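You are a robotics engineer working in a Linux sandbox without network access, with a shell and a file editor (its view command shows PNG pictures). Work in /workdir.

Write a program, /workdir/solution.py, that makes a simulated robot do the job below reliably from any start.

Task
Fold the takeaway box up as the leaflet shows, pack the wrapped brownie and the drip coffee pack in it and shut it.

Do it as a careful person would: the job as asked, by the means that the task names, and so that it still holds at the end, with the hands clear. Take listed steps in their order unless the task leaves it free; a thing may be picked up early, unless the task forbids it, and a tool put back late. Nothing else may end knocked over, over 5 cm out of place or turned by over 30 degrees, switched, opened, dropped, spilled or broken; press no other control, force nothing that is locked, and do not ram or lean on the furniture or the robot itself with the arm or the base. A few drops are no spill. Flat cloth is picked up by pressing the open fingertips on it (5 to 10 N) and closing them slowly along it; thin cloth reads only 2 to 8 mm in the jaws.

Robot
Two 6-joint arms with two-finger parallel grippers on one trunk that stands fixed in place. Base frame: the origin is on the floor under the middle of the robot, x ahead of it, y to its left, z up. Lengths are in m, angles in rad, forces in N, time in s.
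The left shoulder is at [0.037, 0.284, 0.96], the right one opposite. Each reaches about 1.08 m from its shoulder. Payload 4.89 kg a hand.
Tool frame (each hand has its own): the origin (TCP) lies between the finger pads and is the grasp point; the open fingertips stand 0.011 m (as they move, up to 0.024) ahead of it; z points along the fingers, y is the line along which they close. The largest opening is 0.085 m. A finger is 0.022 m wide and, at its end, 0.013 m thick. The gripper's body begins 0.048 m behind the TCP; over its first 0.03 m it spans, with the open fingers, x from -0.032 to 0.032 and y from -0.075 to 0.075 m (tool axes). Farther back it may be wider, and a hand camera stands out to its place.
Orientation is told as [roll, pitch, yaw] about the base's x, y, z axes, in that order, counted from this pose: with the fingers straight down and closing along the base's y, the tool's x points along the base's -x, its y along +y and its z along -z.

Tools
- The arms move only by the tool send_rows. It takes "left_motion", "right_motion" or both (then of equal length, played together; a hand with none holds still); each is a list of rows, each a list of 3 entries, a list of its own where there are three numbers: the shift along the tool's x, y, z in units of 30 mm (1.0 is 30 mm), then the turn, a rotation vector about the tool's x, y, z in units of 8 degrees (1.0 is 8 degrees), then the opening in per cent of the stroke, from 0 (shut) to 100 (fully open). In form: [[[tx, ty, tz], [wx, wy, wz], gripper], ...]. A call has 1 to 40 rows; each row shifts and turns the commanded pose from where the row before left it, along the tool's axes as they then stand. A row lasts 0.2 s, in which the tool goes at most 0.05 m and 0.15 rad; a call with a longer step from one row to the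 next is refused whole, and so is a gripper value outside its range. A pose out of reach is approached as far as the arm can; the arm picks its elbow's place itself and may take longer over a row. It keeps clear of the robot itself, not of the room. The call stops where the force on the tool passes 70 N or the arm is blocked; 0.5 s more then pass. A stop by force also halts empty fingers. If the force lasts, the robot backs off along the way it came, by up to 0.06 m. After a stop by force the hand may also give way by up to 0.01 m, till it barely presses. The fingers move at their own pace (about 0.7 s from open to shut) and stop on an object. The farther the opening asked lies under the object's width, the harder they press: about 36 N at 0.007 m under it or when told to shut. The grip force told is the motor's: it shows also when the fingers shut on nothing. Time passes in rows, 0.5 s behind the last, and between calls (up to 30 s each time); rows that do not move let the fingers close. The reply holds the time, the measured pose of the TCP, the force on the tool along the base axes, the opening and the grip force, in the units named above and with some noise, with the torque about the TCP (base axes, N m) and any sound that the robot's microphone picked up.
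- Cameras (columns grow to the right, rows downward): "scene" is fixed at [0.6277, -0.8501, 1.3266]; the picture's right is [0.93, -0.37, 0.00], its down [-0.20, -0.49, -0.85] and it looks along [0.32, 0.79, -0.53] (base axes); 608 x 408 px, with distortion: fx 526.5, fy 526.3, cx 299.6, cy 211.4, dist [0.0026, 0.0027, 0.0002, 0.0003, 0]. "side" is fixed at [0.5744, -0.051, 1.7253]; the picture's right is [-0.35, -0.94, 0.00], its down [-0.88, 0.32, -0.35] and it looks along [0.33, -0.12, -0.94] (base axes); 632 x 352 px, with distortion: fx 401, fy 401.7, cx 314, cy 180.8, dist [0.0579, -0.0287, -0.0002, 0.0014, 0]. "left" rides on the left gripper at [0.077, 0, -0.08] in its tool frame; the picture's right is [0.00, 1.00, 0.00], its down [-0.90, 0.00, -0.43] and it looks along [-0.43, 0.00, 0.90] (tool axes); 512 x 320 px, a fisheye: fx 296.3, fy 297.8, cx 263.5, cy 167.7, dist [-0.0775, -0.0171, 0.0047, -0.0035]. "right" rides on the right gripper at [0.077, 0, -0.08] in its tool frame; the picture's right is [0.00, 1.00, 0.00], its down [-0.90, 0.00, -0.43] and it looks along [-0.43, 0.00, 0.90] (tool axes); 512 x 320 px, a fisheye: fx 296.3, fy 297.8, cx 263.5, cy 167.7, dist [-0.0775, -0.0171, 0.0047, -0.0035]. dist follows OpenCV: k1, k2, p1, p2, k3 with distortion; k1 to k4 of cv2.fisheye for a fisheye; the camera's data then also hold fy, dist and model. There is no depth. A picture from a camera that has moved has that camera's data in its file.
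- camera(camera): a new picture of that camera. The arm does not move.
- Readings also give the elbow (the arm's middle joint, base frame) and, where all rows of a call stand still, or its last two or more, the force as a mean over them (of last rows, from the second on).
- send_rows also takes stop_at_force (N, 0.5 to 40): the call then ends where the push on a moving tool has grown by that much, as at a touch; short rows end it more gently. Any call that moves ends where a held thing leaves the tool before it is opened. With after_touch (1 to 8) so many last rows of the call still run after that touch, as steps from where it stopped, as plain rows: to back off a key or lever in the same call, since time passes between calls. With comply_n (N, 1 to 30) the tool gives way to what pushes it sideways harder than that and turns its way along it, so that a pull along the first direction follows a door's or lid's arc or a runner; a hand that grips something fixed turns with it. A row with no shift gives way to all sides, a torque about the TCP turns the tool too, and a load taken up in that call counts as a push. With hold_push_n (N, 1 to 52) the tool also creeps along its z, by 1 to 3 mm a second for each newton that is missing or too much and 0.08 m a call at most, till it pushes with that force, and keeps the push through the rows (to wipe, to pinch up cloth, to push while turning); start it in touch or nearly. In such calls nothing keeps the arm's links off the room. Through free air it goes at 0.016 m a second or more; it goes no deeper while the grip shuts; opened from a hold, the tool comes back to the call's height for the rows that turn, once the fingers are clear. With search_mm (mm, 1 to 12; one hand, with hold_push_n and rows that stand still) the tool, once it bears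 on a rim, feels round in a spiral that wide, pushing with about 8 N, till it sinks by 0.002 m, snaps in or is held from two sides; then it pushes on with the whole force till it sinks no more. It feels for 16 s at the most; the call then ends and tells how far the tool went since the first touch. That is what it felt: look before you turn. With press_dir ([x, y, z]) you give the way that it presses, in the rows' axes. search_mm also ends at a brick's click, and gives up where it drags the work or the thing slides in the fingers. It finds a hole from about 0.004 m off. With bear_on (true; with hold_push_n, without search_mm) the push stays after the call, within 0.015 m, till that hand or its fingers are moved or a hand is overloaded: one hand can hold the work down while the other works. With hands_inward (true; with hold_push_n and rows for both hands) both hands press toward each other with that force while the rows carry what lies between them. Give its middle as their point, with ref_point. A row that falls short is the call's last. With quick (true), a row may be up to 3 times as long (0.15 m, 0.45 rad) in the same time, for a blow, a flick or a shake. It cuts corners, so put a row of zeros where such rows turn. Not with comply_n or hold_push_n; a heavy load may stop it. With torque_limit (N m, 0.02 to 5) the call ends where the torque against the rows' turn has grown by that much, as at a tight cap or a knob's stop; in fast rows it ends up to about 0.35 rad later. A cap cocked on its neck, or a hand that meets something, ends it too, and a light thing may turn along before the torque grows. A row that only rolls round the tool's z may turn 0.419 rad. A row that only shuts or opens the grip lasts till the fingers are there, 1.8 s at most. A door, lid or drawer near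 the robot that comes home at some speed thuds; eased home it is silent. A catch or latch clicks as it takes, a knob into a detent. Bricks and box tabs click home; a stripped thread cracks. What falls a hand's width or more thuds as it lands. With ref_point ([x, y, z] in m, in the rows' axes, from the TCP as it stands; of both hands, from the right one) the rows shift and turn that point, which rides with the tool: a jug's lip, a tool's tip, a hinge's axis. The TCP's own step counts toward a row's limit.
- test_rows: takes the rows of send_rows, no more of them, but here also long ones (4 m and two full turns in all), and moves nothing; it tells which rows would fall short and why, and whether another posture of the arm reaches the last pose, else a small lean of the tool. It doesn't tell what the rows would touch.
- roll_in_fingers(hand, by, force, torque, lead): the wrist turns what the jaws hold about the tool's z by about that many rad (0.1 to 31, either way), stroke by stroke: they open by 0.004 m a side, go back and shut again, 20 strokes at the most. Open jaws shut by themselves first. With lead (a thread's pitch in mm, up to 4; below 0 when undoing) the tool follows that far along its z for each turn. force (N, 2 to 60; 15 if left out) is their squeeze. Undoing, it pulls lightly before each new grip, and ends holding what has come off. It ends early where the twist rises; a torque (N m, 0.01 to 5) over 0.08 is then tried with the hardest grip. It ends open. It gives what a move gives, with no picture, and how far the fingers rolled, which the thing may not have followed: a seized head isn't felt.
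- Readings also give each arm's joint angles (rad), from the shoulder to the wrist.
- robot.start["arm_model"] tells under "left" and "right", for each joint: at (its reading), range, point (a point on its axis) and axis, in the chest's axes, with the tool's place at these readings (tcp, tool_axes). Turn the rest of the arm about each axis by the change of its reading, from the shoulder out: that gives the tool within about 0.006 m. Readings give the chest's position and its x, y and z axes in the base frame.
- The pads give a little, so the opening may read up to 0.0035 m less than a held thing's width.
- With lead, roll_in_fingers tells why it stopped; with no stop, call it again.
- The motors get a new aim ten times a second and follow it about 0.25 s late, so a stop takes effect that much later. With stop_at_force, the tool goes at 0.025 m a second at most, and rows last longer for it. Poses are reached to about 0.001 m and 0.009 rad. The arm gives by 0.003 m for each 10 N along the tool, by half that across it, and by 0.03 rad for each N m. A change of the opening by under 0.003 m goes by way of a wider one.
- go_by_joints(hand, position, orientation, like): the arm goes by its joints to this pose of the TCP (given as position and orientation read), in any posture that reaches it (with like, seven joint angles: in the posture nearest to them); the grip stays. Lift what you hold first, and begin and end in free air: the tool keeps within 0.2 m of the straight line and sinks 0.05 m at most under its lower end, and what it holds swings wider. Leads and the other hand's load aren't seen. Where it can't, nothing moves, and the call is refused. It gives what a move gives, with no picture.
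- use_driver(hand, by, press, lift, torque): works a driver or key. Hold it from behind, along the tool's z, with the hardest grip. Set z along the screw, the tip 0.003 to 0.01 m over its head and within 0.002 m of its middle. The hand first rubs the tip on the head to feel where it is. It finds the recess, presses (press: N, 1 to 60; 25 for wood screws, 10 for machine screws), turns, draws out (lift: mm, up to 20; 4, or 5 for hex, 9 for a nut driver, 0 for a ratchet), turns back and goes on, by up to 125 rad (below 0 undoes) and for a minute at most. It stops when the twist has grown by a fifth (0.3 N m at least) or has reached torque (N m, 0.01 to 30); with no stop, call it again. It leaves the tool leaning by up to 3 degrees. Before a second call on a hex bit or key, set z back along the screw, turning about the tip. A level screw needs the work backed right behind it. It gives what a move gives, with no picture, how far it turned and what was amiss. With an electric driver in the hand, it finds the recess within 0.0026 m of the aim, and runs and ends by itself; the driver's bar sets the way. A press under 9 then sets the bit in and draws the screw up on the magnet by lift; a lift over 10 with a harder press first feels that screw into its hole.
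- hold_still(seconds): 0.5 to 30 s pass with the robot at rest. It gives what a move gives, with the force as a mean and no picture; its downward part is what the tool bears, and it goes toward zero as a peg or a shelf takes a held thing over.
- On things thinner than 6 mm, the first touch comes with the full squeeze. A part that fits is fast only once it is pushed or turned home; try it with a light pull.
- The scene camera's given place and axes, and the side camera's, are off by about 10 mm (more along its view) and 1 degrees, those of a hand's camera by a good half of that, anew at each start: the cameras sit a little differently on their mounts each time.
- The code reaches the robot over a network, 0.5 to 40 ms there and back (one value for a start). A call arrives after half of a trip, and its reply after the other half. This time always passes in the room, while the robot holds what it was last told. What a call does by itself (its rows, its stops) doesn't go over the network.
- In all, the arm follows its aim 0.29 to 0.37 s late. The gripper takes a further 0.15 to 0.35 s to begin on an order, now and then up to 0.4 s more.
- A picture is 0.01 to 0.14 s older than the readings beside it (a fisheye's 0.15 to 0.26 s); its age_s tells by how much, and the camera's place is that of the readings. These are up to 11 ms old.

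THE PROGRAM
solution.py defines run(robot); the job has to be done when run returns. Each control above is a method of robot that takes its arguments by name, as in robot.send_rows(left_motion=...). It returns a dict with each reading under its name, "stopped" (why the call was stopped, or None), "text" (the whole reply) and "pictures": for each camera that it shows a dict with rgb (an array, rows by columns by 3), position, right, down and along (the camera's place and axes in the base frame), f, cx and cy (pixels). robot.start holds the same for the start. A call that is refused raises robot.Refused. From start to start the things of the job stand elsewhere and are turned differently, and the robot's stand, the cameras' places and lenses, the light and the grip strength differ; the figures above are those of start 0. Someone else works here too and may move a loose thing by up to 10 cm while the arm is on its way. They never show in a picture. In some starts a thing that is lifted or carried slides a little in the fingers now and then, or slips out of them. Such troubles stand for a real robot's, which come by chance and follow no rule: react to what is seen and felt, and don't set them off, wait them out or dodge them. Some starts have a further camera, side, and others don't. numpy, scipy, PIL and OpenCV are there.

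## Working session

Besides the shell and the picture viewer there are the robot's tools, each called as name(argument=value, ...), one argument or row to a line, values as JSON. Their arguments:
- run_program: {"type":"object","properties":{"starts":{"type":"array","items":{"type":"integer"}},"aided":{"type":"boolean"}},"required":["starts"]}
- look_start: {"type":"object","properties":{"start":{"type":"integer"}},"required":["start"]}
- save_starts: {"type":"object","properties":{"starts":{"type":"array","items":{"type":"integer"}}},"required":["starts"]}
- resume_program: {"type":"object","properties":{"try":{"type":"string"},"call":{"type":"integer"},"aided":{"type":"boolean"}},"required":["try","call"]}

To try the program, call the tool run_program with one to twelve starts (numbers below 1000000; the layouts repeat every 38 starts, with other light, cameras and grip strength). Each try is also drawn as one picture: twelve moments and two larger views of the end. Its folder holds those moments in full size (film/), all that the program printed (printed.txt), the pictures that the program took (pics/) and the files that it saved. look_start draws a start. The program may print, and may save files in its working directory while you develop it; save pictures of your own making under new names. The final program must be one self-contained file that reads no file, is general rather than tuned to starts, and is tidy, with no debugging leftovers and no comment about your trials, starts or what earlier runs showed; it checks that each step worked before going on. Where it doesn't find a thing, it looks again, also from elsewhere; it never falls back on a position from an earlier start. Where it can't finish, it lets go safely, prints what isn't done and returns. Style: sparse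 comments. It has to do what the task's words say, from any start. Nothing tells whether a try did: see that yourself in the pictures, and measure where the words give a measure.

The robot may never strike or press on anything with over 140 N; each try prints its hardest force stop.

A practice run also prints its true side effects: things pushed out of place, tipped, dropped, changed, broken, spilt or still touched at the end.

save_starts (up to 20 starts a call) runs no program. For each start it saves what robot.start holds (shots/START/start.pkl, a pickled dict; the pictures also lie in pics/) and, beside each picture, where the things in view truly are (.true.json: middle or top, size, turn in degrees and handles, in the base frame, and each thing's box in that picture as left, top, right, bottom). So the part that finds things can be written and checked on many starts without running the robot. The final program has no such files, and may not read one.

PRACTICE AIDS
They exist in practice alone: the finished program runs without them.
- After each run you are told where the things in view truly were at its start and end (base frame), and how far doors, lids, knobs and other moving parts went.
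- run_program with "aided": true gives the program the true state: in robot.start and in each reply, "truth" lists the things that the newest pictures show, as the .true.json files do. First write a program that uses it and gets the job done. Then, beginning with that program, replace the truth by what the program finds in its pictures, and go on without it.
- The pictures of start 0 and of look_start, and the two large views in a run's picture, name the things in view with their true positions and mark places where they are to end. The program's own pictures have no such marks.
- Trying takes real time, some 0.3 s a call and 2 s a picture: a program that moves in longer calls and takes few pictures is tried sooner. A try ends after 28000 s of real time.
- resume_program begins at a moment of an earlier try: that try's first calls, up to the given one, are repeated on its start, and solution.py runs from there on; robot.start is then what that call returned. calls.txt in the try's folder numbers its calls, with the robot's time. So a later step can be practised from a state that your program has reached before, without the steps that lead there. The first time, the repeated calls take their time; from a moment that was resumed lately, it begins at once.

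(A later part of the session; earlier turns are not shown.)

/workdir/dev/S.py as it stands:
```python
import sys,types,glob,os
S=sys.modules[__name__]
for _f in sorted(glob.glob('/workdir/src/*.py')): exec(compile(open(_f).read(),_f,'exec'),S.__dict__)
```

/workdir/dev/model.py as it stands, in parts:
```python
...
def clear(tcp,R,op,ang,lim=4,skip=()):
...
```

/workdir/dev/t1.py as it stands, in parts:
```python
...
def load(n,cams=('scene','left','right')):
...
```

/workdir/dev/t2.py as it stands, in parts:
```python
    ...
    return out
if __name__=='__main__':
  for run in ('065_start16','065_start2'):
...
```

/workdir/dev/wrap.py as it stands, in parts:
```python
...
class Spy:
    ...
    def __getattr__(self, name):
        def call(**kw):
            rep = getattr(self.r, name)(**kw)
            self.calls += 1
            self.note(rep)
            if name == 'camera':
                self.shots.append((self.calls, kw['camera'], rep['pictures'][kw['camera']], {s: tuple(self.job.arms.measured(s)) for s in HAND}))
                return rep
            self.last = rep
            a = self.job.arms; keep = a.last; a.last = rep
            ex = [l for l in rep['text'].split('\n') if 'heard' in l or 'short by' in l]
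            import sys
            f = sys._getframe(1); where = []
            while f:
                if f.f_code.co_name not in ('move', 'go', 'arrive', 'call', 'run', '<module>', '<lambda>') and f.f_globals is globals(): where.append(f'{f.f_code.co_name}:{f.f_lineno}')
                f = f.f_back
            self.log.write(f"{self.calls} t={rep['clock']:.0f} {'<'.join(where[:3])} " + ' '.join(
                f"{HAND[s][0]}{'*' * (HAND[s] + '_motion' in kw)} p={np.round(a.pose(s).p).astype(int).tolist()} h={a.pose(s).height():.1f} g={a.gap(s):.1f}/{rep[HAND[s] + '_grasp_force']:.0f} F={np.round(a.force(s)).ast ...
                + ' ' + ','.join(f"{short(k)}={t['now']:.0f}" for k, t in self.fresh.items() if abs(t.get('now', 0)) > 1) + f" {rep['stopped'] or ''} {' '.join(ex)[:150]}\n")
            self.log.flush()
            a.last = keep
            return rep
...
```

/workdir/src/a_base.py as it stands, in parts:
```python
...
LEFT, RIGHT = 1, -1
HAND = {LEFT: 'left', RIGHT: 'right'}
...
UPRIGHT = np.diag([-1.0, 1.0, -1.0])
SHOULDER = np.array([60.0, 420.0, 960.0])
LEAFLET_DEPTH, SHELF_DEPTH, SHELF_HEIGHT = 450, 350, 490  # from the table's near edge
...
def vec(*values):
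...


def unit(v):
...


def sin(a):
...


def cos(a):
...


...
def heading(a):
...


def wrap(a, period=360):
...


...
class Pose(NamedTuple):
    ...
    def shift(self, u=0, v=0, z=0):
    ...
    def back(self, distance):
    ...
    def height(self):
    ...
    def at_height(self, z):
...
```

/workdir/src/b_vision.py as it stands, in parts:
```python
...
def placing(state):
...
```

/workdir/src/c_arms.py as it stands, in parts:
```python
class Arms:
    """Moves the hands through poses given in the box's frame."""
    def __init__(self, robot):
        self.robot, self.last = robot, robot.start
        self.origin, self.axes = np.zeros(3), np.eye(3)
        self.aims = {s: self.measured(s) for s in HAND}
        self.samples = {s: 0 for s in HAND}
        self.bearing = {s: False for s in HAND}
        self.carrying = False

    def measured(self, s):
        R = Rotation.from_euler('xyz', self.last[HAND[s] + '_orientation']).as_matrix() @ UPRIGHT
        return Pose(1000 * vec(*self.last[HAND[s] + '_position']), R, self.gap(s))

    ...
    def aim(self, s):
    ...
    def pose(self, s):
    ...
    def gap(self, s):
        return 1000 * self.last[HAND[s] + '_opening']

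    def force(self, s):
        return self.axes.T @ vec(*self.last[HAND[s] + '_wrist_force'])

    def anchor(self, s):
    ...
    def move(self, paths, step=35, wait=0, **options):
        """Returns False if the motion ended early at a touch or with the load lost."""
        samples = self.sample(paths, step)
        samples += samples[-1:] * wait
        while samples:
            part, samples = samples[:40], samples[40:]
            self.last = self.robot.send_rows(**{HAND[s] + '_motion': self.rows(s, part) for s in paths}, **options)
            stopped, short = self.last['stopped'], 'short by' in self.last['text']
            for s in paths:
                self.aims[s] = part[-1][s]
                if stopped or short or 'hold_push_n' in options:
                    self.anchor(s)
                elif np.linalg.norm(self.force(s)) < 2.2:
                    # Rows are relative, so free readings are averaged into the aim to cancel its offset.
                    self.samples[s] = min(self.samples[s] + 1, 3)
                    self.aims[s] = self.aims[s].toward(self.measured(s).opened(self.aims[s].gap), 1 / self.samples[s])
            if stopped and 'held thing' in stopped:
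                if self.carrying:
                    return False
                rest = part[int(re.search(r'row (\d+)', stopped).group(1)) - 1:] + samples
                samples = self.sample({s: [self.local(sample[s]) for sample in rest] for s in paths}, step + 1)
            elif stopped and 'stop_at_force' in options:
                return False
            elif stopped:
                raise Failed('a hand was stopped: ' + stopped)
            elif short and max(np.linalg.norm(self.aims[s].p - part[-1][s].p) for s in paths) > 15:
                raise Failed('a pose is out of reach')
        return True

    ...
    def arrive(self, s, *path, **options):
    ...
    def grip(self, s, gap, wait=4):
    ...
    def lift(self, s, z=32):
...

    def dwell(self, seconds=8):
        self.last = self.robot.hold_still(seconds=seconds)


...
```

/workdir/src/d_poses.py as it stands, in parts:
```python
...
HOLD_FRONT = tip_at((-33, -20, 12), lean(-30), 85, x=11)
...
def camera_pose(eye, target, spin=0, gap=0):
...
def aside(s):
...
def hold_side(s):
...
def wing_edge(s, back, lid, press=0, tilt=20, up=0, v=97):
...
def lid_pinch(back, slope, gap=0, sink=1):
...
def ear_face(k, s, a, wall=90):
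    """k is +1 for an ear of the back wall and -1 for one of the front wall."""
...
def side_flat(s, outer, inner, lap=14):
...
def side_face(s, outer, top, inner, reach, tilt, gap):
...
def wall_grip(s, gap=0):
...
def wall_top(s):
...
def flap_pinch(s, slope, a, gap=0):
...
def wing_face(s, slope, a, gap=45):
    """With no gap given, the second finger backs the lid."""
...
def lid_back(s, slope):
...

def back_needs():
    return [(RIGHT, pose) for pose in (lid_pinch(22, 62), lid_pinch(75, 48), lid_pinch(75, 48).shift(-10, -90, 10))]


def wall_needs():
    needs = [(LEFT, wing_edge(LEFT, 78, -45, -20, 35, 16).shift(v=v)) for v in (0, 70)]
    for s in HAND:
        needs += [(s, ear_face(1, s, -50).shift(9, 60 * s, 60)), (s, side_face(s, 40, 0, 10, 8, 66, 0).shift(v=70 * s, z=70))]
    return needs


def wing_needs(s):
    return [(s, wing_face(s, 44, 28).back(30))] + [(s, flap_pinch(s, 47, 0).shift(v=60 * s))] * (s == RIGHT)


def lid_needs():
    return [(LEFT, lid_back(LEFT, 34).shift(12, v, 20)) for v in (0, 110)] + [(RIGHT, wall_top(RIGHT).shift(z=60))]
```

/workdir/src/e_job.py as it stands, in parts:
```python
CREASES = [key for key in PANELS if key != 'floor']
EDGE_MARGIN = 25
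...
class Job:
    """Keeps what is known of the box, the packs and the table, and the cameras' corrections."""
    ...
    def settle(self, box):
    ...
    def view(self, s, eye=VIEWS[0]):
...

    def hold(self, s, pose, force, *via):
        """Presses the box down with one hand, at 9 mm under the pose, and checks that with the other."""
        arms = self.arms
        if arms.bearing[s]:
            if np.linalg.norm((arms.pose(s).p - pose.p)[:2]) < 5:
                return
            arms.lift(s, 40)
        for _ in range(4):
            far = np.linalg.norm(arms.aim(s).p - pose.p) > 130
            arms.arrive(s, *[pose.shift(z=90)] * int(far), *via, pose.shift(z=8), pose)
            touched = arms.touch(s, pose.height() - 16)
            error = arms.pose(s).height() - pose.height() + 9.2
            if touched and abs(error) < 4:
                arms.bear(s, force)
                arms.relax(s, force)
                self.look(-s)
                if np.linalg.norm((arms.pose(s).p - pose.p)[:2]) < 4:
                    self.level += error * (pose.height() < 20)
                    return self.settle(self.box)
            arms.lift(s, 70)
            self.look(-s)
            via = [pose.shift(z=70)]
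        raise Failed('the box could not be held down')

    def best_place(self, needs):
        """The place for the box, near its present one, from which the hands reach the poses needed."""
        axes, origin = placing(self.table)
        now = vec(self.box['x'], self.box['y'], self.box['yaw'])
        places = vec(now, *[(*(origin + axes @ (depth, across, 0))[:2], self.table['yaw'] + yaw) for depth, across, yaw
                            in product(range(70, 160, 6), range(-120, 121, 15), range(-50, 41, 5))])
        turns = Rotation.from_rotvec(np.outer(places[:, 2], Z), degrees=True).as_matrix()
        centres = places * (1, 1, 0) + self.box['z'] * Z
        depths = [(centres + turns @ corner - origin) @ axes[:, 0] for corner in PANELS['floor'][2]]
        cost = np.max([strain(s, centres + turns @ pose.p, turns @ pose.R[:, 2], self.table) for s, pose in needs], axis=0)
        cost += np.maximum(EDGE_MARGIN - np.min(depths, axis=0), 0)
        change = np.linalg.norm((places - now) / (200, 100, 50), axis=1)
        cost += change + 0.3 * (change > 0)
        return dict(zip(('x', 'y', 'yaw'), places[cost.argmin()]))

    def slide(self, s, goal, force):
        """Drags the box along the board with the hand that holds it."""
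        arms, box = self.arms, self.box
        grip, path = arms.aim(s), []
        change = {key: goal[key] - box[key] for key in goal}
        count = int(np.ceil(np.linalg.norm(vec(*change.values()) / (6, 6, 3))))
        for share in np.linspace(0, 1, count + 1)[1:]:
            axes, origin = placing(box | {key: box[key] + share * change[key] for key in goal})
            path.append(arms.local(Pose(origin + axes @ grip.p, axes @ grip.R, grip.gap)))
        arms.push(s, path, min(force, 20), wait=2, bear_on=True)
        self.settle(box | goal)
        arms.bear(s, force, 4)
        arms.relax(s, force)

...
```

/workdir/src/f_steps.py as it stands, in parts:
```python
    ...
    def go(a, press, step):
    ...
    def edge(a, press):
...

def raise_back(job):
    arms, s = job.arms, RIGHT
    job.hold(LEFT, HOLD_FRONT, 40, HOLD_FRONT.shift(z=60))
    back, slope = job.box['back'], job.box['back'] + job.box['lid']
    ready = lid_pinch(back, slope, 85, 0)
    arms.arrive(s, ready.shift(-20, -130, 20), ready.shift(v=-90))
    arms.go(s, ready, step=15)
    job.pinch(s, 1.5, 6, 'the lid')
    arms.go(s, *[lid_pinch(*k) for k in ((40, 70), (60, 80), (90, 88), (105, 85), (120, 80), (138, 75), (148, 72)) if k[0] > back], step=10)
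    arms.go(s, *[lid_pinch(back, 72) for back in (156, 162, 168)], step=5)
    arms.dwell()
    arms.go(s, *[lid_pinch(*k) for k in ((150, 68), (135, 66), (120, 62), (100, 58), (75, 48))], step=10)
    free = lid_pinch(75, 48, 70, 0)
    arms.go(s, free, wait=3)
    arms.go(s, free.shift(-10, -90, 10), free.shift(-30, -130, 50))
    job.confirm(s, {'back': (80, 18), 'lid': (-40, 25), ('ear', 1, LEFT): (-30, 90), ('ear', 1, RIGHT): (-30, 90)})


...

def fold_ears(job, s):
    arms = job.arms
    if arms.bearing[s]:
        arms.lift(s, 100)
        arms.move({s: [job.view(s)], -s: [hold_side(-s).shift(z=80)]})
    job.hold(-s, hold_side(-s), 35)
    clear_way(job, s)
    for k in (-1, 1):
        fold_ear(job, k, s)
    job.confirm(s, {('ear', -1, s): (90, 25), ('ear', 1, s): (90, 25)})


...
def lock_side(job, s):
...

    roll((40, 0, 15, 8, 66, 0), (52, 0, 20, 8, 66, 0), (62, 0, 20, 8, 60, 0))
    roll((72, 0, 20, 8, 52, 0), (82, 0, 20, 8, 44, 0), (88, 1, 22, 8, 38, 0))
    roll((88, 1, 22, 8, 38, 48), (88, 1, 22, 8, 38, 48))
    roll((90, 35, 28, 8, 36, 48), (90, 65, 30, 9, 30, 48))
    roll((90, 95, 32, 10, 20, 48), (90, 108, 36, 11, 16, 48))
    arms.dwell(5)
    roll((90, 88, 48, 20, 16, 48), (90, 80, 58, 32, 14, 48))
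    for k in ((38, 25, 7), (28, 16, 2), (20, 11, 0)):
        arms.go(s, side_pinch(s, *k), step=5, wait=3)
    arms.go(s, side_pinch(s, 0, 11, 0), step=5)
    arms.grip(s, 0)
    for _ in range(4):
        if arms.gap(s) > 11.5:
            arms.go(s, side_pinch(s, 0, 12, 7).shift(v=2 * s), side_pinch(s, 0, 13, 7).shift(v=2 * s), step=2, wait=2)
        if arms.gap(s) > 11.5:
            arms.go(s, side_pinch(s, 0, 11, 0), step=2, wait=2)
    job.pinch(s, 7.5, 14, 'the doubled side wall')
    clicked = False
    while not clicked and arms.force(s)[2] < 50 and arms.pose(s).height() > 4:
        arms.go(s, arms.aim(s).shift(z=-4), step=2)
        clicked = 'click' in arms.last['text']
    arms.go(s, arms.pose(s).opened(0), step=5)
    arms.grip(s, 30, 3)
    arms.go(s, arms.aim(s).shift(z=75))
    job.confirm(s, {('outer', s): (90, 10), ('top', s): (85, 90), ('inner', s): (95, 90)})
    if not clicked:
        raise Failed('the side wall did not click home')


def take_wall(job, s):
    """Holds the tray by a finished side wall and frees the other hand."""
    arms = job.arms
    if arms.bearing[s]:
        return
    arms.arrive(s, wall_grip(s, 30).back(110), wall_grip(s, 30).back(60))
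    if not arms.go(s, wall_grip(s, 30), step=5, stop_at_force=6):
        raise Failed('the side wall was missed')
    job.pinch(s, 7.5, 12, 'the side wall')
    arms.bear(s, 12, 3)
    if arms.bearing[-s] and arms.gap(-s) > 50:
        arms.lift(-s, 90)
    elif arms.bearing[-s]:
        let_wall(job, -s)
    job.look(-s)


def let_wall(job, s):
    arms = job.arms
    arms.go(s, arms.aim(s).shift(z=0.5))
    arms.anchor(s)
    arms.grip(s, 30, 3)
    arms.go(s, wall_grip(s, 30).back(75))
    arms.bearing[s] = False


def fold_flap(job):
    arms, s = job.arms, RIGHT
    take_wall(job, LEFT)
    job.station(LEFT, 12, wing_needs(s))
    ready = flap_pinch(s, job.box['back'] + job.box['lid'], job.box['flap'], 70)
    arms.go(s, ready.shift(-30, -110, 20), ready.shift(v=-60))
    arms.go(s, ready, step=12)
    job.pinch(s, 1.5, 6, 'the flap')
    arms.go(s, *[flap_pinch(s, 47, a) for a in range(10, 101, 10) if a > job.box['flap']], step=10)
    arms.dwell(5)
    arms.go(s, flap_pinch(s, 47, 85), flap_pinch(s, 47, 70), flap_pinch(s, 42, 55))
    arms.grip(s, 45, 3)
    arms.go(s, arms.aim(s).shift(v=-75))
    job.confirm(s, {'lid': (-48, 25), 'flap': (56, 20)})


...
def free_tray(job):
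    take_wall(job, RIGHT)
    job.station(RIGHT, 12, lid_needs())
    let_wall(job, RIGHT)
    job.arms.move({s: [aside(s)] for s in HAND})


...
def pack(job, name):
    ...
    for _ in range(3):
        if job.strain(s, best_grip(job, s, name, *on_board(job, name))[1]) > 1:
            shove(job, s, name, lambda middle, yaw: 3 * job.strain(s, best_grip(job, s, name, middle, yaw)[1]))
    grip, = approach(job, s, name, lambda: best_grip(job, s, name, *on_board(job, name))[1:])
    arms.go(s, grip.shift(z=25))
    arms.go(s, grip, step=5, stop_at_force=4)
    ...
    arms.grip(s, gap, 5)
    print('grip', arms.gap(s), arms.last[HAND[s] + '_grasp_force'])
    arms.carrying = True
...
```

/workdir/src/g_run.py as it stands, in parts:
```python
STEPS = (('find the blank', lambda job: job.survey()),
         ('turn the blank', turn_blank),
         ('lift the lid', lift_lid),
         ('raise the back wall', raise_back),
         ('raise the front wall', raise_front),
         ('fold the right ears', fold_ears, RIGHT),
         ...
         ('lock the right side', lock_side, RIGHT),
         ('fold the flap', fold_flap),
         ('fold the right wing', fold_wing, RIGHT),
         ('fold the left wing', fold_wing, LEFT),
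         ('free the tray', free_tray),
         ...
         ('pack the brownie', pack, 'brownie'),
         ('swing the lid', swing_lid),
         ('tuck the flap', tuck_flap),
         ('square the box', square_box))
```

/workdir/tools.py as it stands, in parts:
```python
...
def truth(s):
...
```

View /workdir/runs/069_start1/film.png

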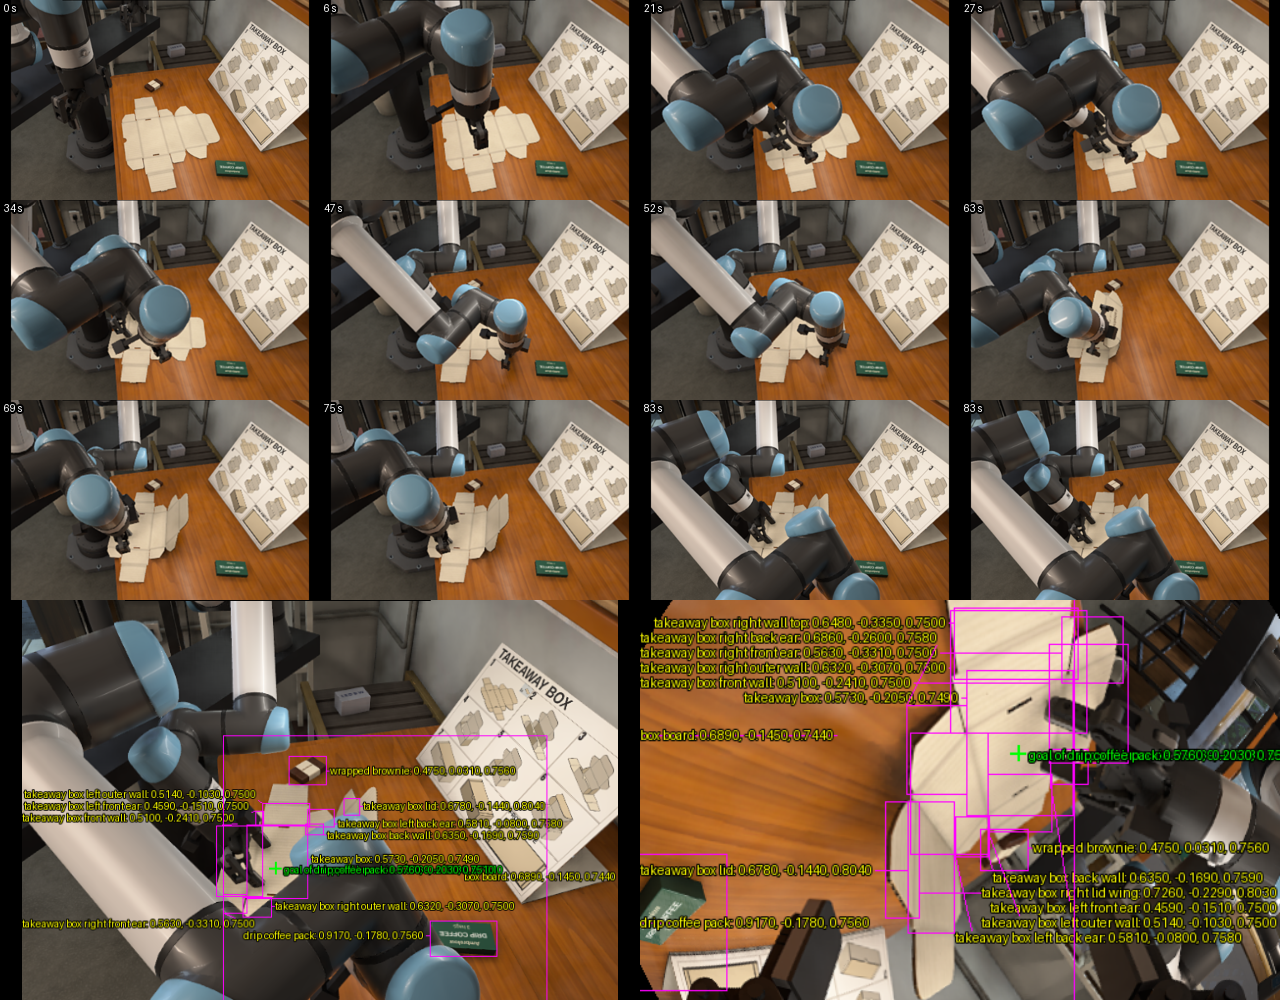

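```bash
cd /workdir && cat dev/scan4.py; cat dev/model.py | head -70; python3 - <<'EOF'
import pickle,numpy as np
np.set_printoptions(precision=3,suppress=True)
st=pickle.load(open('/workdir/shots/0/start.pkl','rb'))
for j in st['arm_model']['right']['joints'] if isinstance(st['arm_model']['right'],dict) and 'joints' in st['arm_model']['right'] else [st['arm_model']['right']]: print(j)
EOF
```

```text
import sys; sys.path[:0]=['/workdir','/workdir/dev']
from mock import *
import tools,inspect
W=[]
_mv=Arms.move
def mv(self,paths,*a,**k):
    f=[x for x in inspect.stack() if x.function not in ('mv','go','arrive','touch','grip','lift','push','bear')][0]
    for s,P in paths.items(): W.extend((self.robot.tag,s,p,f'{f.function}:{f.lineno}[{i}]') for i,p in enumerate(P))
    return _mv(self,paths,*a,**k)
Arms.move=mv
m=dry()
G=vec(*product(range(70,170,12),range(-120,121,40),range(-50,41,10)))
def table(n):
    b=tools.truth(n)['takeaway box']; yaw=45 if n in (1,4) else 0; O=np.array(b['centre'])*1e3-138*heading(yaw)
    return dict(x=O[0],y=O[1],z=748,yaw=yaw)
TT=[table(n) for n in (1,4,0,16,6,24)]
for st in STEPS:
    if st.startswith(('pack','free')): continue
    L=[w for w in W if w[0]==st and not w[3].startswith('look')]; cs=[]
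    if not L: continue
    for T in TT:
        ax,O=placing(T); C=O+(G*(1,1,0))@ax.T; Q=Rotation.from_rotvec(np.outer(G[:,2]+T['yaw'],Z),degrees=True).as_matrix()
        cs.append([strain(s,C+Q@P.p,Q@P.R[:,2],T) for _,s,P,_ in L])
    c=np.hstack(cs); bad=c.max(0)>1.5; out=[]; n0=bad.sum()
    while bad.sum()>.003*len(bad):
        j=((c>.7)&bad).sum(1).argmax(); k=((c[j]>.7)&bad); bad&=~k; out.append(f'{L[j][1]} {L[j][3]}:{k.sum()}')
    print(st,n0,len(bad),out)
"""Offline geometry (mm, box frame): panels, gripper boxes, IK, clearance, drawing."""
import pickle, numpy as np, cv2
from scipy.spatial.transform import Rotation as Rot
from scipy.optimize import least_squares
exec(open('/workdir/dev/lib0.py').read().split('class Bot')[0])
def mir(P,su=1,sv=1): return [(su*a,sv*b) for a,b in P]
PAN={}
def panel(n,par,piv,ax,poly): PAN[n]=(par,A(piv[0],piv[1],1.5),A(*ax),np.array(poly,float))
panel('base',None,(0,0),(1,0,0),[(-44,-88),(44,-88),(44,88),(-44,88)])
panel('F','base',(-44,0),(0,1,0),[(-44,-86.5),(-102.3,-86.5),(-102.3,86.5),(-44,86.5)])
panel('B','base',(44,0),(0,-1,0),[(44,-86.5),(102,-86.5),(102,86.5),(44,86.5)])
panel('lid','B',(102,0),(0,-1,0),[(102,-78),(186.5,-78),(186.5,78),(102,78)])
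panel('flap','lid',(186.5,0),(0,-1,0),[(186.5,-73),(222,-73),(233,-66),(238,-53),(238,53),(233,66),(222,73),(186.5,73)])
for s,n in ((1,'L'),(-1,'R')):
    ear=[(46.5,85),(100.5,85),(100,101),(84,125.5),(46.5,125.5)]
    panel('eF'+n,'F',(0,85*s),(s,0,0),mir(ear,-1,s)); panel('eB'+n,'B',(0,85*s),(s,0,0),mir(ear,1,s))
    panel('o'+n,'base',(0,88*s),(s,0,0),mir([(-45.5,88),(45.5,88),(45.5,146.3),(-45.5,146.3)],1,s))
    panel('t'+n,'o'+n,(0,146.3*s),(s,0,0),mir([(-42,146.3),(42,146.3),(42,153),(-42,153)],1,s))
    panel('i'+n,'t'+n,(0,153*s),(s,0,0),mir([(-41.5,153),(41.5,153),(38.5,209.5),(-38.5,209.5)],1,s))
    panel('w'+n,'lid',(0,77*s),(s,0,0),mir([(104,77),(179,77),(163,127),(150,125),(128,113),(111,95)],1,s))
def poses(ang):
    T={}
    for n,(par,piv,ax,poly) in PAN.items():
        R=Rot.from_rotvec(ax*np.radians(ang.get(n,0))).as_matrix(); t=piv-R@piv
        if par: Rp,tp=T[par]; R,t=Rp@R,Rp@t+tp
        T[n]=(R,t)
    return T
_S={}
def samples(n,st=3):
    if n not in _S:
        p=PAN[n][3]; o=[]
        for a,b in zip(p,np.roll(p,-1,0)):
            k=int(np.linalg.norm(b-a)/2)+1; o+=list(a+(b-a)*np.arange(k)[:,None]/k)
        lo,hi=p.min(0),p.max(0)
        o+=[(x,y) for x in np.arange(lo[0],hi[0],st) for y in np.arange(lo[1],hi[1],st) if cv2.pointPolygonTest(p.astype(np.float32),(float(x),float(y)),False)>0]
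        o=np.array(o); _S[n]=np.c_[o,np.full(len(o),1.5)]
    return _S[n]
def tipz(op): return np.interp(op,[0,20.6,42.9,64,85],[23.9,24.0,22.0,17.9,10.9])
def hand_boxes(op):
    h=op/2; t=tipz(op); B={}
    for s,n in ((1,'+'),(-1,'-')):
        def bx(k,x,y0,y1,z0,z1): B[k+n]=(A(-x,min(s*y0,s*y1),z0),A(x,max(s*y0,s*y1),z1))
        bx('pad',11,h,h+6.35,t-37.5,t); bx('back',9,h+6.35,h+13,t-37.5,t-4)
        bx('fol',13.5,h+6,h+34,t-62,t-30); bx('kn',19,10,h+20,-80,t-40); bx('cpl',9,30,63+op/7,-90,-42)
    B['palm']=(A(-32,-42,-100),A(32,42,-48)); B['body']=(A(-40,-40,-200),A(40,40,-100)); B['wrist']=(A(-50,-50,-290),A(50,50,-190))
    B['cam']=(A(30,-22,-125),A(96,22,-78)); B['side']=(A(-58,-25,-125),A(-30,25,-80))
    return B
def boxdist(P,lo,hi):
    d=np.maximum(lo-P,P-hi); return np.linalg.norm(np.maximum(d,0),axis=1)+np.minimum(d.max(1),0)
def hand_pts(op,st=8):
    o=[]
    for lo,hi in hand_boxes(op).values():
        g=np.stack(np.meshgrid(*[np.linspace(a,b,int((b-a)/st)+2) for a,b in zip(lo,hi)],indexing='ij'),-1).reshape(-1,3)
        o.append(g[((g==lo)|(g==hi)).any(1)])
    return np.vstack(o)
def clear(tcp,R,op,ang,lim=4,skip=()):
    out={}; T=poses(ang); B=hand_boxes(op)
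    for n,(Rp,tp) in T.items():
        if n in skip: continue
        P=(samples(n)@Rp.T+tp-tcp)@R
        for k,(lo,hi) in B.items():
            d=boxdist(P,lo,hi).min()-1.5
            if d<lim: out[n+':'+k]=round(float(d),1)
    for k,(lo,hi) in B.items():
        z=tcp[2]+np.minimum(R[2]*lo,R[2]*hi).sum()
        if z<lim and k[:3]!='pad': out['board:'+k]=round(float(z),1)
    return out
def hands(a,b):
    P=(hand_pts(a[2])@a[1].T+a[0]-b[0])@b[1]
    return min((round(float(boxdist(P,lo,hi).min()),1),k) for k,(lo,hi) in hand_boxes(b[2]).items())
{'at': [-0.05184, 0.06074, 0.0, 1.85302, 1.91375, 1.5708, -0.05184], 'range': [[-2.96706, 2.96706], [-1.65806, 1.95477], [0.0, 0.0], [0.03491, 2.86234], [-1.15192, 4.76475], [-2.96706, 2.96706], [-3.05433, 3.05433]], 'point': [[0.06, -0.42, 0.0], [0.0672, -0.2822, 0.0], [0.0672, -0.2822, 0.0], [0.0861, -0.4144, 0.4242], [0.4548, -0.4335, 0.2924], [0.4614, -0.3067, 0.2924], [0.5612, -0.3119, 0.1924]], 'axis': [[0.0, 0.0, 1.0], [0.0518, 0.9987, 0.0], [0.0, 0.0, 0.0], [0.0518, 0.9987, 0.0], [-0.0518, -0.9987, 0.0], [-0.9987, 0.0518, 0.0], [-0.0001, 0.0, -1.0]], 'slides': [False, False, False, False, False, False, False], 'tcp': [0.5612, -0.3119, 0.0503], 'tool_axes': [[-1.0, 0.0, 0.0001], [0.0, 1.0, 0.0], [-0.0001, 0.0, -1.0]]}
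```

```bash
cd /workdir && cat > dev/dry.py <<'EOF'
"""Kinematic dry run with the real steps: logs both hands' poses (box frame) per row."""
import sys,inspect; sys.path[:0]=['/workdir','/workdir/dev']
import S
from S import *
class Mock:
    def __init__(m):
        m.P={s:aside(s) for s in HAND}; m.log=[]; m.tag=''; m.start=m.rep(); m.t=0; m.floor=2.8
    def rep(m,stop=None):
        r=dict(stopped=stop,text='click')
        for s,h in HAND.items():
            p=m.P[s]; r.update({h+'_position':p.p/1e3,h+'_orientation':Rotation.from_matrix(p.R@UPRIGHT.T).as_euler('xyz'),h+'_opening':p.gap/1e3,h+'_wrist_force':[0,0,0],h+'_grasp_force':3})
        return r
    def hold_still(m,seconds): m.t+=seconds; return m.rep()
    def send_rows(m,left_motion=None,right_motion=None,**kw):
        rows={s:r for s,r in ((1,left_motion),(-1,right_motion)) if r}; m.t+=.6
        f=sys._getframe(1)
        while f.f_code.co_name in ('move','go','arrive','touch','grip','lift','push','bear','roll'): f=f.f_back
        for i in range(len(next(iter(rows.values())))):
            m.t+=.2
            for s,r in rows.items():
                p=m.P[s]; m.P[s]=Pose(p.p+p.R@np.array(r[i][0])*30,p.R@Rotation.from_rotvec(np.array(r[i][1])*np.radians(8)).as_matrix(),r[i][2]*.85)
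            m.log.append((m.tag,dict(m.P),tuple(rows),f'{f.f_code.co_name}:{f.f_lineno}'))
        return m.rep()
class DJ(Job):
    def __init__(j,m):
        super().__init__(m); j.settle(dict.fromkeys(CREASES,0)|dict(x=0,y=0,z=0,yaw=0))
    def strain(j,s,p): return 0
    def vantage(j,s,eye,target,spin=0): return camera_pose(eye,target,spin,85)
    def look(j,s,exp=None,*a): j.box|=exp or {}; j.arms.go(s,j.view(s),wait=2); return j.box
    def pinch(j,s,*a): j.arms.grip(s,0)
    def station(j,*a): pass
def touch(self,s,z,force=3): self.go(s,self.aim(s).at_height(z+6.8),step=3); return True
Arms.touch=touch
def lift_edge(arms,s,edge,inward,force,angles):
    start=edge(0,-9).shift(z=6); arms.go(s,start.shift(z=110),start.shift(z=30),start,*[edge(a,3) for a in (0,8,20,*angles)],step=15)
S.lift_edge=lift_edge
def dry():
    m=Mock(); j=DJ(m)
    for s in HAND: j.look(s)
    m.log.clear()
    for what,step,*args in STEPS[2:]:
        m.tag=what
        if not what.startswith('pack'): step(j,*args)
    return m
def skeleton(s,points,tool):
    base=SHOULDER*(1,s,1); wrist=points-242*tool-base
    bearing=np.arctan2(wrist[...,1],wrist[...,0])+s*np.arcsin(133/np.maximum(np.hypot(wrist[...,0],wrist[...,1]),133))
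    side=np.stack([-np.sin(bearing),np.cos(bearing),0*bearing],-1); link=unit(np.cross(tool,side)); inw=-s*side
    end=wrist-99.7*link-133*inw; span=np.linalg.norm(end,axis=-1,keepdims=True); along=(span**2+425**2-392**2)/(2*span)
    elbow=unit(end)*along+np.cross(unit(end),side)*np.sqrt(np.maximum(425**2-along**2,0))
    segs={'upper':(138*inw,elbow+138*inw,45),'elbow':(elbow-10*inw,elbow+160*inw,60),'fore':(elbow+7*inw,end+7*inw,40),'w1':(end-15*inw,end+133*inw,42),'w2':(end+133*inw-15*link,wrist,42),'hand':(wrist-15*tool,wrist+160*tool,42)}
    return {k:(np.linspace(a,b,9)+base,r) for k,(a,b,r) in segs.items()}
def clearance(L,R):
    return {(a,b):np.linalg.norm(A[:,None]-B[None],axis=-1).min((0,1))-ra-rb for a,(A,ra) in L.items() for b,(B,rb) in R.items() if (a,b)!=('hand','hand')}
def at(box,pose):
    Q,O=placing(box); return O+Q@pose.p,Q@pose.R[:,2]
if __name__=='__main__':
    m=dry(); print(len(m.log),m.t)
    box=dict(x=576,y=-207,z=748,yaw=31)
    for t,P,_,w in m.log:
        if t=='raise the back wall' and w.startswith('raise_back') :
            c=clearance(*[skeleton(s,*at(box,P[s])) for s in HAND]); k=min(c,key=c.get); print(w,np.round(P[-1].p),k,round(c[k]))
            if P[-1].gap==0: break
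EOF
cd dev && python3 dry.py
```

```text
1614 586.5999999999992
raise_back:63 [ -12. -154.  184.] ('w2', 'hand') 146
raise_back:63 [   4. -159.  175.] ('w2', 'hand') 163
raise_back:63 [  20. -165.  166.] ('w2', 'upper') 167
raise_back:63 [  36. -170.  157.] ('w2', 'upper') 157
raise_back:63 [  52. -175.  148.] ('w2', 'upper') 143
raise_back:63 [  67. -181.  140.] ('hand', 'upper') 124
raise_back:63 [  83. -186.  131.] ('hand', 'upper') 94
raise_back:63 [  99. -192.  122.] ('hand', 'upper') 60
raise_back:63 [ 115. -197.  113.] ('hand', 'elbow') 6
raise_back:63 [ 125. -177.  103.] ('hand', 'elbow') 8
raise_back:63 [ 135. -157.   93.] ('hand', 'upper') 9
raise_back:63 [ 135. -157.   93.] ('hand', 'upper') 9
raise_back:64 [ 135. -142.   93.] ('hand', 'upper') 23
raise_back:64 [ 135. -127.   93.] ('hand', 'elbow') 36
raise_back:64 [ 135. -112.   93.] ('hand', 'elbow') 46
raise_back:64 [135. -97.  93.] ('hand', 'elbow') 57
raise_back:64 [135. -82.  93.] ('hand', 'elbow') 66
raise_back:64 [135. -67.  93.] ('hand', 'elbow') 74
raise_back:66 [128. -67.  99.] ('w2', 'upper') 94
```

```bash
cd /workdir/dev && cat > scan5.py <<'EOF'
from dry import *
import tools,pickle
m=dry()
G=vec(*product(range(70,160,14),range(-150,151,30),range(-50,41,10)))
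def table(n):
    b=tools.truth(n)['takeaway box']; yaw=45 if n in (1,4) else 0; O=np.array(b['centre'])*1e3-138*heading(yaw)
    return dict(x=O[0],y=O[1],z=748,yaw=yaw)
PH={'A':('lift the lid','raise the back wall'),'B':[w for w,*_ in STEPS[4:12]],'C':('fold the flap','fold the right wing'),'D':('fold the left wing',),'E':('swing the lid','tuck the flap','square the box')}
def pts(s,p,t):
    K=skeleton(s,p,t); return np.concatenate([A[::2] for A,_ in K.values()]).astype('f4'),np.repeat([r for _,r in K.values()],5).astype('f4')
def costs(T,L):
    ax,O=placing(T); C=O+(G*(1,1,0))@ax.T; Q=Rotation.from_rotvec(np.outer(G[:,2]+T['yaw'],Z),degrees=True).as_matrix(); st=[]; cl=[]
    for _,P,mv,w in L:
        W={s:(C+Q@P[s].p,Q@P[s].R[:,2]) for s in HAND}
        st.append(np.max([strain(s,*W[s],T)*(not w.startswith('look')) for s in mv],0))
        (A,ra),(B,rb)=[pts(s,*W[s]) for s in HAND]
        d=np.linalg.norm(A[:,None]-B[None],axis=-1)-ra[:,None,None]-rb[None,:,None]; d[25:,25:]=999
        cl.append(d.min((0,1)))
    return np.array(st),np.array(cl)
if __name__=='__main__':
  out={}
  for n in (1,4,0,16,2,6,24,12):
    T=table(n)
    for ph,tags in PH.items():
        L=[x for x in m.log if x[0] in tags]; L=[x for i,x in enumerate(L) if i%3==0 or i+1==len(L) or L[i+1][3]!=x[3]]
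        st,cl=costs(T,L); out[n,ph]=(st,cl,L)
        ok=st.max(0)<1; c=np.where(ok,cl.min(0),-999); b=c.argmax(); r=cl[:,b].argmin()
        print(n,ph,'ok',ok.sum(),'clear>40',(c>40).sum(),'best',G[b],round(c[b]),L[r][0],L[r][3],'worst ok',round(cl.min(0)[ok].min()) if ok.any() else None,flush=True)
  pickle.dump({k:(a.astype('f4'),b.astype('f4'),[(x[0],x[3],x[2],{s:tuple(p) for s,p in x[1].items()}) for x in L]) for k,(a,b,L) in out.items()},open('/tmp/scan5.pkl','wb'))
EOF
time python3 scan5.py
```

```text
Traceback (most recent call last):
  File "/workdir/dev/scan5.py", line 23, in <module>
    T=table(n)
  File "/workdir/dev/scan5.py", line 6, in table
    b=tools.truth(n)['takeaway box']; yaw=45 if n in (1,4) else 0; O=np.array(b['centre'])*1e3-138*heading(yaw)
      ~~~~~~~~~~~~~~^^^^^^^^^^^^^^^^
KeyError: 'takeaway box'

real	0m1.528s
user	0m1.599s
sys	0m0.107s
```

```bash
cd /workdir && time python3 dev/scan5.py
```

```text
1 A ok 95 clear>40 90 best [ 70. 150. -50.] 127 lift the lid lift_lid:53 worst ok 23
1 B ok 13 clear>40 0 best [ 98. 150.  10.] 5 raise the right side take_wall:208 worst ok -36
1 C ok 203 clear>40 197 best [126.  90. -50.] 96 fold the right wing fold_wing:248 worst ok 26
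1 D ok 117 clear>40 0 best [ 70. 120.  20.] 3 fold the left wing take_wall:203 worst ok -29
1 E ok 232 clear>40 47 best [ 70. 150.   0.] 109 tuck the flap tuck_flap:414 worst ok -90
4 A ok 91 clear>40 91 best [ 98.   0. -50.] 129 lift the lid hold:155 worst ok 59
4 B ok 14 clear>40 5 best [ 84. -90. -30.] 54 raise the right side take_wall:208 worst ok 24
4 C ok 121 clear>40 121 best [ 98. 120. -50.] 96 fold the right wing fold_wing:248 worst ok 65
4 D ok 141 clear>40 1 best [  70. -120.  -10.] 42 fold the left wing take_wall:203 worst ok -27
4 E ok 298 clear>40 203 best [ 84.  90. -20.] 137 tuck the flap tuck_flap:412 worst ok -95
0 A ok 185 clear>40 185 best [ 70. 120. -50.] 129 lift the lid hold:155 worst ok 83
0 B ok 106 clear>40 106 best [ 70. -60.   0.] 68 raise the left side raise_side:153 worst ok 48
0 C ok 352 clear>40 352 best [ 70. -60. -10.] 96 fold the right wing fold_wing:248 worst ok 89
0 D ok 208 clear>40 202 best [ 70. 150.  10.] 85 fold the left wing take_wall:203 worst ok 33
0 E ok 165 clear>40 165 best [ 70. -30.  20.] 137 tuck the flap tuck_flap:412 worst ok 89
16 A ok 250 clear>40 250 best [ 70. -30. -50.] 129 lift the lid hold:155 worst ok 124
16 B ok 159 clear>40 146 best [  70. -150.    0.] 68 raise the left side raise_side:153 worst ok 27
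16 C ok 357 clear>40 357 best [  70. -150.  -50.] 96 fold the right wing fold_wing:248 worst ok 84
16 D ok 241 clear>40 241 best [70.  0. 10.] 85 fold the left wing take_wall:203 worst ok 52
16 E ok 255 clear>40 255 best [ 70. 150.   0.] 137 tuck the flap tuck_flap:412 worst ok 114
2 A ok 357 clear>40 357 best [ 70. -60.   0.] 129 lift the lid hold:155 worst ok 80
2 B ok 289 clear>40 260 best [70. 30. 20.] 68 raise the left side raise_side:153 worst ok 17
2 C ok 420 clear>40 420 best [  70. -150.  -50.] 96 fold the right wing fold_wing:248 worst ok 88
2 D ok 337 clear>40 337 best [  70. -150.    0.] 85 fold the left wing take_wall:203 worst ok 45
2 E ok 407 clear>40 407 best [  70. -120.    0.] 137 tuck the flap tuck_flap:412 worst ok 109
6 A ok 363 clear>40 363 best [  70. -150.    0.] 129 lift the lid hold:155 worst ok 119
6 B ok 287 clear>40 219 best [ 70. -90.  20.] 68 raise the left side raise_side:153 worst ok 3
6 C ok 414 clear>40 414 best [  70. -150.  -50.] 96 fold the right wing fold_wing:248 worst ok 79
6 D ok 330 clear>40 330 best [ 70. -60.  10.] 85 fold the left wing take_wall:203 worst ok 59
6 E ok 455 clear>40 455 best [70. 90.  0.] 137 tuck the flap tuck_flap:412 worst ok 119
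24 A ok 314 clear>40 314 best [70. 60.  0.] 129 lift the lid hold:155 worst ok 66
24 B ok 233 clear>40 224 best [ 70. 120.  20.] 68 raise the left side raise_side:153 worst ok 31
24 C ok 411 clear>40 411 best [ 70. -60. -10.] 96 fold the right wing fold_wing:248 worst ok 79
24 D ok 302 clear>40 285 best [ 70. -60.   0.] 85 fold the left wing take_wall:203 worst ok 27
24 E ok 296 clear>40 296 best [ 70. -30.   0.] 137 tuck the flap tuck_flap:412 worst ok 89
12 A ok 378 clear>40 378 best [ 70. -60.   0.] 129 lift the lid hold:155 worst ok 73
12 B ok 308 clear>40 272 best [70.  0. 20.] 68 raise the left side raise_side:153 worst ok 17
12 C ok 425 clear>40 425 best [  70. -150.  -50.] 96 fold the right wing fold_wing:248 worst ok 88
12 D ok 345 clear>40 345 best [  70. -150.    0.] 85 fold the left wing take_wall:203 worst ok 46
12 E ok 426 clear>40 426 best [  70. -150.    0.] 137 tuck the flap tuck_flap:412 worst ok 109
real	2m46.867s
user	2m11.191s
sys	0m35.814s
```

```bash
cd /workdir && python3 - <<'EOF'
p='src/c_arms.py'; s=open(p).read()
a=s.index("def strain(")
s=s[:a]+'''def skeleton(s, points, tool):
    """For TCPs and tool directions: the arm's bends from shoulder to hand, its stretch and the sine of the wrist's bend."""
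    base = SHOULDER * (1, s, 1)
    wrist = points - 242 * tool - base
    bearing = np.arctan2(wrist[..., 1], wrist[..., 0]) + s * np.arcsin(133 / np.maximum(np.hypot(wrist[..., 0], wrist[..., 1]), 133))
    side = np.stack([-np.sin(bearing), np.cos(bearing), 0 * bearing], axis=-1)
    link, offset = np.cross(tool, side), -133 * s * side
    end = wrist - 99.7 * unit(link) - offset
    span = np.linalg.norm(end, axis=-1, keepdims=True)
    along = (span ** 2 + 425 ** 2 - 392 ** 2) / (2 * span)
    elbow = unit(end) * along + np.cross(unit(end), side) * np.sqrt(np.maximum(425 ** 2 - along ** 2, 0))
    return base + vec(offset, elbow + 1.3 * offset, elbow, end, end + offset, wrist, wrist + 120 * tool), span[..., 0], np.linalg.norm(link, axis=-1)


def strain(s, points, tool, table):
    """Grows from 0 as the arm comes near its limits, the wall shelf or the leaflet."""
    (bends, span, bend), (axes, origin) = skeleton(s, points, tool), placing(table)
    arm = (vec(bends[5], *np.linspace(bends[2], bends[3], 7)) - origin) @ axes
    excesses = ((span - 770) / 30, (0.4 - bend) / 0.15, (arm[0, ..., 0] - LEAFLET_DEPTH + 90) / 20,
                (np.minimum(arm[..., 0] - SHELF_DEPTH, arm[..., 2] - SHELF_HEIGHT).max(0) + 90) / 20)
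    return sum(np.maximum(excess, 0) ** 2 for excess in excesses)


def crowding(*arms):
    """Grows from 0 as two arms, each given as for skeleton, come near each other."""
    one, other = [np.concatenate(np.linspace(bends[:-1], bends[1:], 4, endpoint=False)) for bends, _, _ in (skeleton(*arm) for arm in arms)]
    distance = np.min([np.linalg.norm(other - point, axis=-1).min(0) for point in one], axis=0)
    return (np.maximum(135 - distance, 0) / 20) ** 2


'''
s=s.replace("""        self.carrying = False

""","""        self.carrying, self.clicks = False, 0

""",1)
s=s.replace("""            stopped, short = self.last['stopped'], 'short by' in self.last['text']
""","""            stopped, short = self.last['stopped'], 'short by' in self.last['text']
            self.clicks += 'click' in self.last['text']
""")
s=s.replace("""    def dwell(self""","""    def let_go(self, s):
        if 1 < self.gap(s) < 25:
            self.go(s, self.aim(s).shift(z=0.5))
            self.anchor(s)
            self.grip(s, self.gap(s) + 21, 3)
        elif self.bearing[s]:
            self.lift(s, 20)
        self.go(s, self.aim(s).back(75))
        self.bearing[s] = False

    def dwell(self""")
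open(p,'w').write(s)

p='src/e_job.py'; s=open(p).read()
s=s.replace("""    def hold(self, s, pose, force, *via):""","""    def free(self, s):
        if self.arms.bearing[s]:
            self.arms.let_go(s)
            self.look(s)

    def hold(self, s, pose, force, *via):""")
s=s.replace("""            arms.lift(s, 40)
        for _ in range(4):
            far""","""            arms.lift(s, 40)
        self.free(-s)
        for _ in range(4):
            far""")
a=s.index("        cost = np.max([strain("); b=s.index("    def slide(")
s=s[:a]+'''        cost = np.maximum(EDGE_MARGIN - np.min(depths, axis=0), 0) + np.maximum(np.abs(places[:, 2] - self.table['yaw']) - 55, 0)
        pairs = [[(side, centres + turns @ pose.p, turns @ pose.R[:, 2]) for side, pose in ((s, work), (-s, hold))] for s, work, hold in needs]
        cost += np.max([strain(*work, self.table) + crowding(work, hold) for work, hold in pairs], axis=0)
        change = np.linalg.norm((places - now) / (200, 100, 50), axis=1)
        cost += change + 0.3 * (change > 0)
        return dict(zip(('x', 'y', 'yaw'), places[cost.argmin()]))

'''+s[b:]
s=s.replace("product(range(70, 160, 6), range(-120, 121, 15), range(-50, 41, 5))","product(range(70, 160, 7), range(-160, 161, 20), range(-50, 41, 5))")
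s=s.replace("from which the hands reach the poses needed.","that suits the needs: a hand, its pose and the other's.")
open(p,'w').write(s)

p='src/f_steps.py'; s=open(p).read()
s=s.replace("""    if arms.bearing[s]:
        arms.lift(s, 100)
        arms.move({s: [job.view(s)], -s: [hold_side(-s).shift(z=80)]})
    job.hold(-s, hold_side(-s), 35)
    clear_way""","""    job.hold(-s, hold_side(-s), 35)
    clear_way""").replace("""def fold_ears(job, s):
    arms = job.arms
""","""def fold_ears(job, s):
""")
s=s.replace("""        return
    arms.arrive(s, wall_grip(s, 30).back(110)""","""        return
    job.free(-s)
    arms.arrive(s, wall_grip(s, 30).back(110)""")
s=s.replace("""    if arms.bearing[-s] and arms.gap(-s) > 50:
        arms.lift(-s, 90)
    elif arms.bearing[-s]:
        let_wall(job, -s)
""","")
s=s.replace('Holds the tray by a finished side wall and frees the other hand.','Holds the tray by a finished side wall.')
a=s.index("def let_wall("); b=s.index("def fold_flap(")
s=s[:a]+s[b:]
s=s.replace("    let_wall(job, RIGHT)\n","    job.arms.let_go(RIGHT)\n")
s=s.replace("""    for k in ((38, 25, 7), (28, 16, 2), (20, 11, 0)):""","""    clicks = arms.clicks
    for k in ((38, 25, 7), (28, 16, 2), (20, 11, 0)):""")
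s=s.replace("""    clicked = False
    while not clicked and arms.force(s)[2] < 50 and arms.pose(s).height() > 4:
        arms.go(s, arms.aim(s).shift(z=-4), step=2)
        clicked = 'click' in arms.last['text']
""","""    while arms.clicks == clicks and arms.force(s)[2] < 50 and arms.pose(s).height() > 4:
        arms.go(s, arms.aim(s).shift(z=-4), step=2)
""").replace("    if not clicked:\n","    if arms.clicks == clicks:\n")
open(p,'w').write(s)
p='src/d_poses.py'; s=open(p).read()
a=s.index("def back_needs(")
s=s[:a]+'''def back_needs():
    ready = lid_pinch(20, 60)
    return [(RIGHT, pose, HOLD_FRONT) for pose in (ready, ready.shift(-20, -130, 20), lid_pinch(75, 48), lid_pinch(75, 48).shift(-10, -90, 10))]


def wall_needs():
    needs = [(LEFT, wing_edge(LEFT, 78, -45, -20, 35, 16).shift(v=v), hold_side(RIGHT)) for v in (0, 70)]
    for s in HAND:
        poses = ear_face(1, s, -50).shift(9, 60 * s, 60), side_face(s, 40, 0, 10, 8, 66, 0).shift(v=70 * s, z=70), side_flat(s, 92, 38)
        needs += [(s, pose, hold_side(-s)) for pose in poses]
    return needs


def wing_needs(s):
    poses = [wing_face(s, 44, 28).back(30)] + [flap_pinch(s, 47, 0).shift(v=60 * s)] * (s == RIGHT)
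    return [(s, pose, wall_grip(-s)) for pose in poses]


def lid_needs():
    return [(LEFT, lid_back(LEFT, 34).shift(12, v, 20), wall_top(RIGHT)) for v in (0, 110)] + [(RIGHT, wall_top(RIGHT).shift(z=60), aside(LEFT))]


'''
open(p,'w').write(s)
EOF
cat > dev/scan6.py <<'EOF'
from dry import *
import tools
m=dry()
PH={'A':('lift the lid','raise the back wall'),'B':[w for w,*_ in STEPS[4:12]],'C':('fold the flap','fold the right wing'),'D':('fold the left wing',),'E':('swing the lid','tuck the flap','square the box')}
N={'A':back_needs(),'B':wall_needs(),'C':wing_needs(RIGHT),'D':wing_needs(LEFT),'E':lid_needs()}
def table(n):
    b=tools.truth(n)['takeaway box']; yaw=45 if n in (1,4) else 0; O=np.array(b['centre'])*1e3-(219 if n==8 else 138)*heading(yaw)
    return dict(x=O[0],y=O[1],z=748,yaw=yaw),dict(x=b['centre'][0]*1e3,y=b['centre'][1]*1e3,z=748,yaw=wrap(b['yaw']+90))
import time
for n in map(int,sys.argv[1:]):
    j=Job(m); j.table,j.box=table(n); print('start',n)
    for ph,tags in PH.items():
        t=time.time(); j.box|=j.best_place(N[ph]); t=time.time()-t; L=[x for x in m.log if x[0] in tags]
        Q,O=placing(j.box); W={s:(vec(*[O+Q@x[1][s].p for x in L]),vec(*[Q@x[1][s].R[:,2] for x in L])) for s in HAND}
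        st=np.max([strain(s,*W[s],j.table)*vec(*[s in x[2] and not x[3].startswith('look') for x in L]) for s in HAND],0)
        c=clearance(*[skeleton(s,*W[s]) for s in HAND]); k=min(c,key=lambda k:c[k].min()); i=c[k].argmin(); ax,o=placing(j.table)
        print('  ',ph,np.round((O-o)@ax)[:2],round(j.box['yaw']-j.table['yaw']),f'strain {st.max():.1f}',L[st.argmax()][3] if st.max()>.5 else '',f'clear {c[k].min():.0f}',*( (k,L[i][0],L[i][3],L[i][2]) if c[k].min()<50 else ()),f'{t:.1f}s')
EOF
python3 dev/scan6.py 1 4 0 8 2 6 12 24
```

```text
start 1
   A [105.  40.] -25 strain 0.1  clear 62 0.4s
   B [ 70. 120.] 0 strain 2.3 fold_ear:103 clear -1 ('hand', 'upper') square the walls square_walls:123 (1,) 0.8s
   C [ 84. 120.] -10 strain 0.0  clear 39 ('hand', 'w2') fold the right wing fold_wing:231 (-1,) 0.2s
   D [105.  80.] 25 strain 0.3  clear 53 0.1s
   E [ 98. 100.] 20 strain 0.0  clear 43 ('hand', 'upper') swing the lid hold:162 (-1,) 0.3s
start 4
   A [112.  80.] -35 strain 0.0  clear 102 0.5s
   B [84. 80.] -10 strain 1.4 lock_side:159 clear 40 ('w2', 'w2') lock the right side lock_side:173 (-1,) 1.0s
   C [112.  80.] -35 strain 0.5  clear 86 0.3s
   D [91. 40.] 15 strain 0.0  clear 74 0.2s
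   E [91. 40.] 15 strain 0.0  clear 62 0.5s
start 0
   A [98.  0.] -15 strain 0.0  clear 128 0.6s
   B [84.  0.] -5 strain 0.0  clear 68 1.1s
   C [84.  0.] -10 strain 0.0  clear 96 0.3s
   D [77.  0.] 5 strain 0.8 fold_wing:240 clear 96 0.2s
   E [105.  20.] 25 strain 0.0  clear 130 0.5s
start 8
   A [154.   0.] -50 strain 1.4 hold:161 clear 128 0.6s
   B [105.   0.] -15 strain 0.0  clear 41 ('w2', 'hand') raise the front wall lift_edge:35 (-1,) 1.1s
   C [105.   0.] -15 strain 0.1  clear 96 0.3s
   D [91.  0.] 0 strain 0.1  clear 96 0.2s
   E [91.  0.] 0 strain 0.0  clear 137 0.5s
start 2
   A [119.   0.] -10 strain 0.0  clear 128 0.6s
   B [119.   0.] -10 strain 0.0  clear 55 1.1s
   C [119.   0.] -10 strain 0.0  clear 96 0.3s
   D [91.  0.] 0 strain 0.2  clear 96 0.2s
   E [91.  0.] 0 strain 0.0  clear 137 0.4s
start 6
   A [105.   0.] -10 strain 0.0  clear 128 0.6s
   B [105.   0.] -10 strain 0.0  clear 42 ('w2', 'hand') raise the front wall lift_edge:35 (-1,) 1.1s
   C [105.   0.] -10 strain 0.1  clear 96 0.3s
   D [84.  0.] 0 strain 0.0  clear 96 0.2s
   E [84.  0.] 0 strain 0.0  clear 137 0.5s
start 12
   A [126.   0.] -10 strain 0.0  clear 128 0.6s
   B [126.   0.] -10 strain 0.0  clear 55 1.1s
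   C [126.   0.] -10 strain 0.0  clear 96 0.2s
   D [98.  0.] 0 strain 0.2  clear 96 0.1s
   E [98.  0.] 0 strain 0.0  clear 137 0.3s
start 24
   A [119.   0.] -10 strain 0.0  clear 128 0.4s
   B [119.   0.] -10 strain 0.1  clear 66 0.9s
   C [119.   0.] -10 strain 0.0  clear 96 0.2s
   D [84.  0.] 0 strain 0.5 fold_wing:240 clear 96 0.1s
   E [77.  0.] 5 strain 0.0  clear 137 0.3s
```

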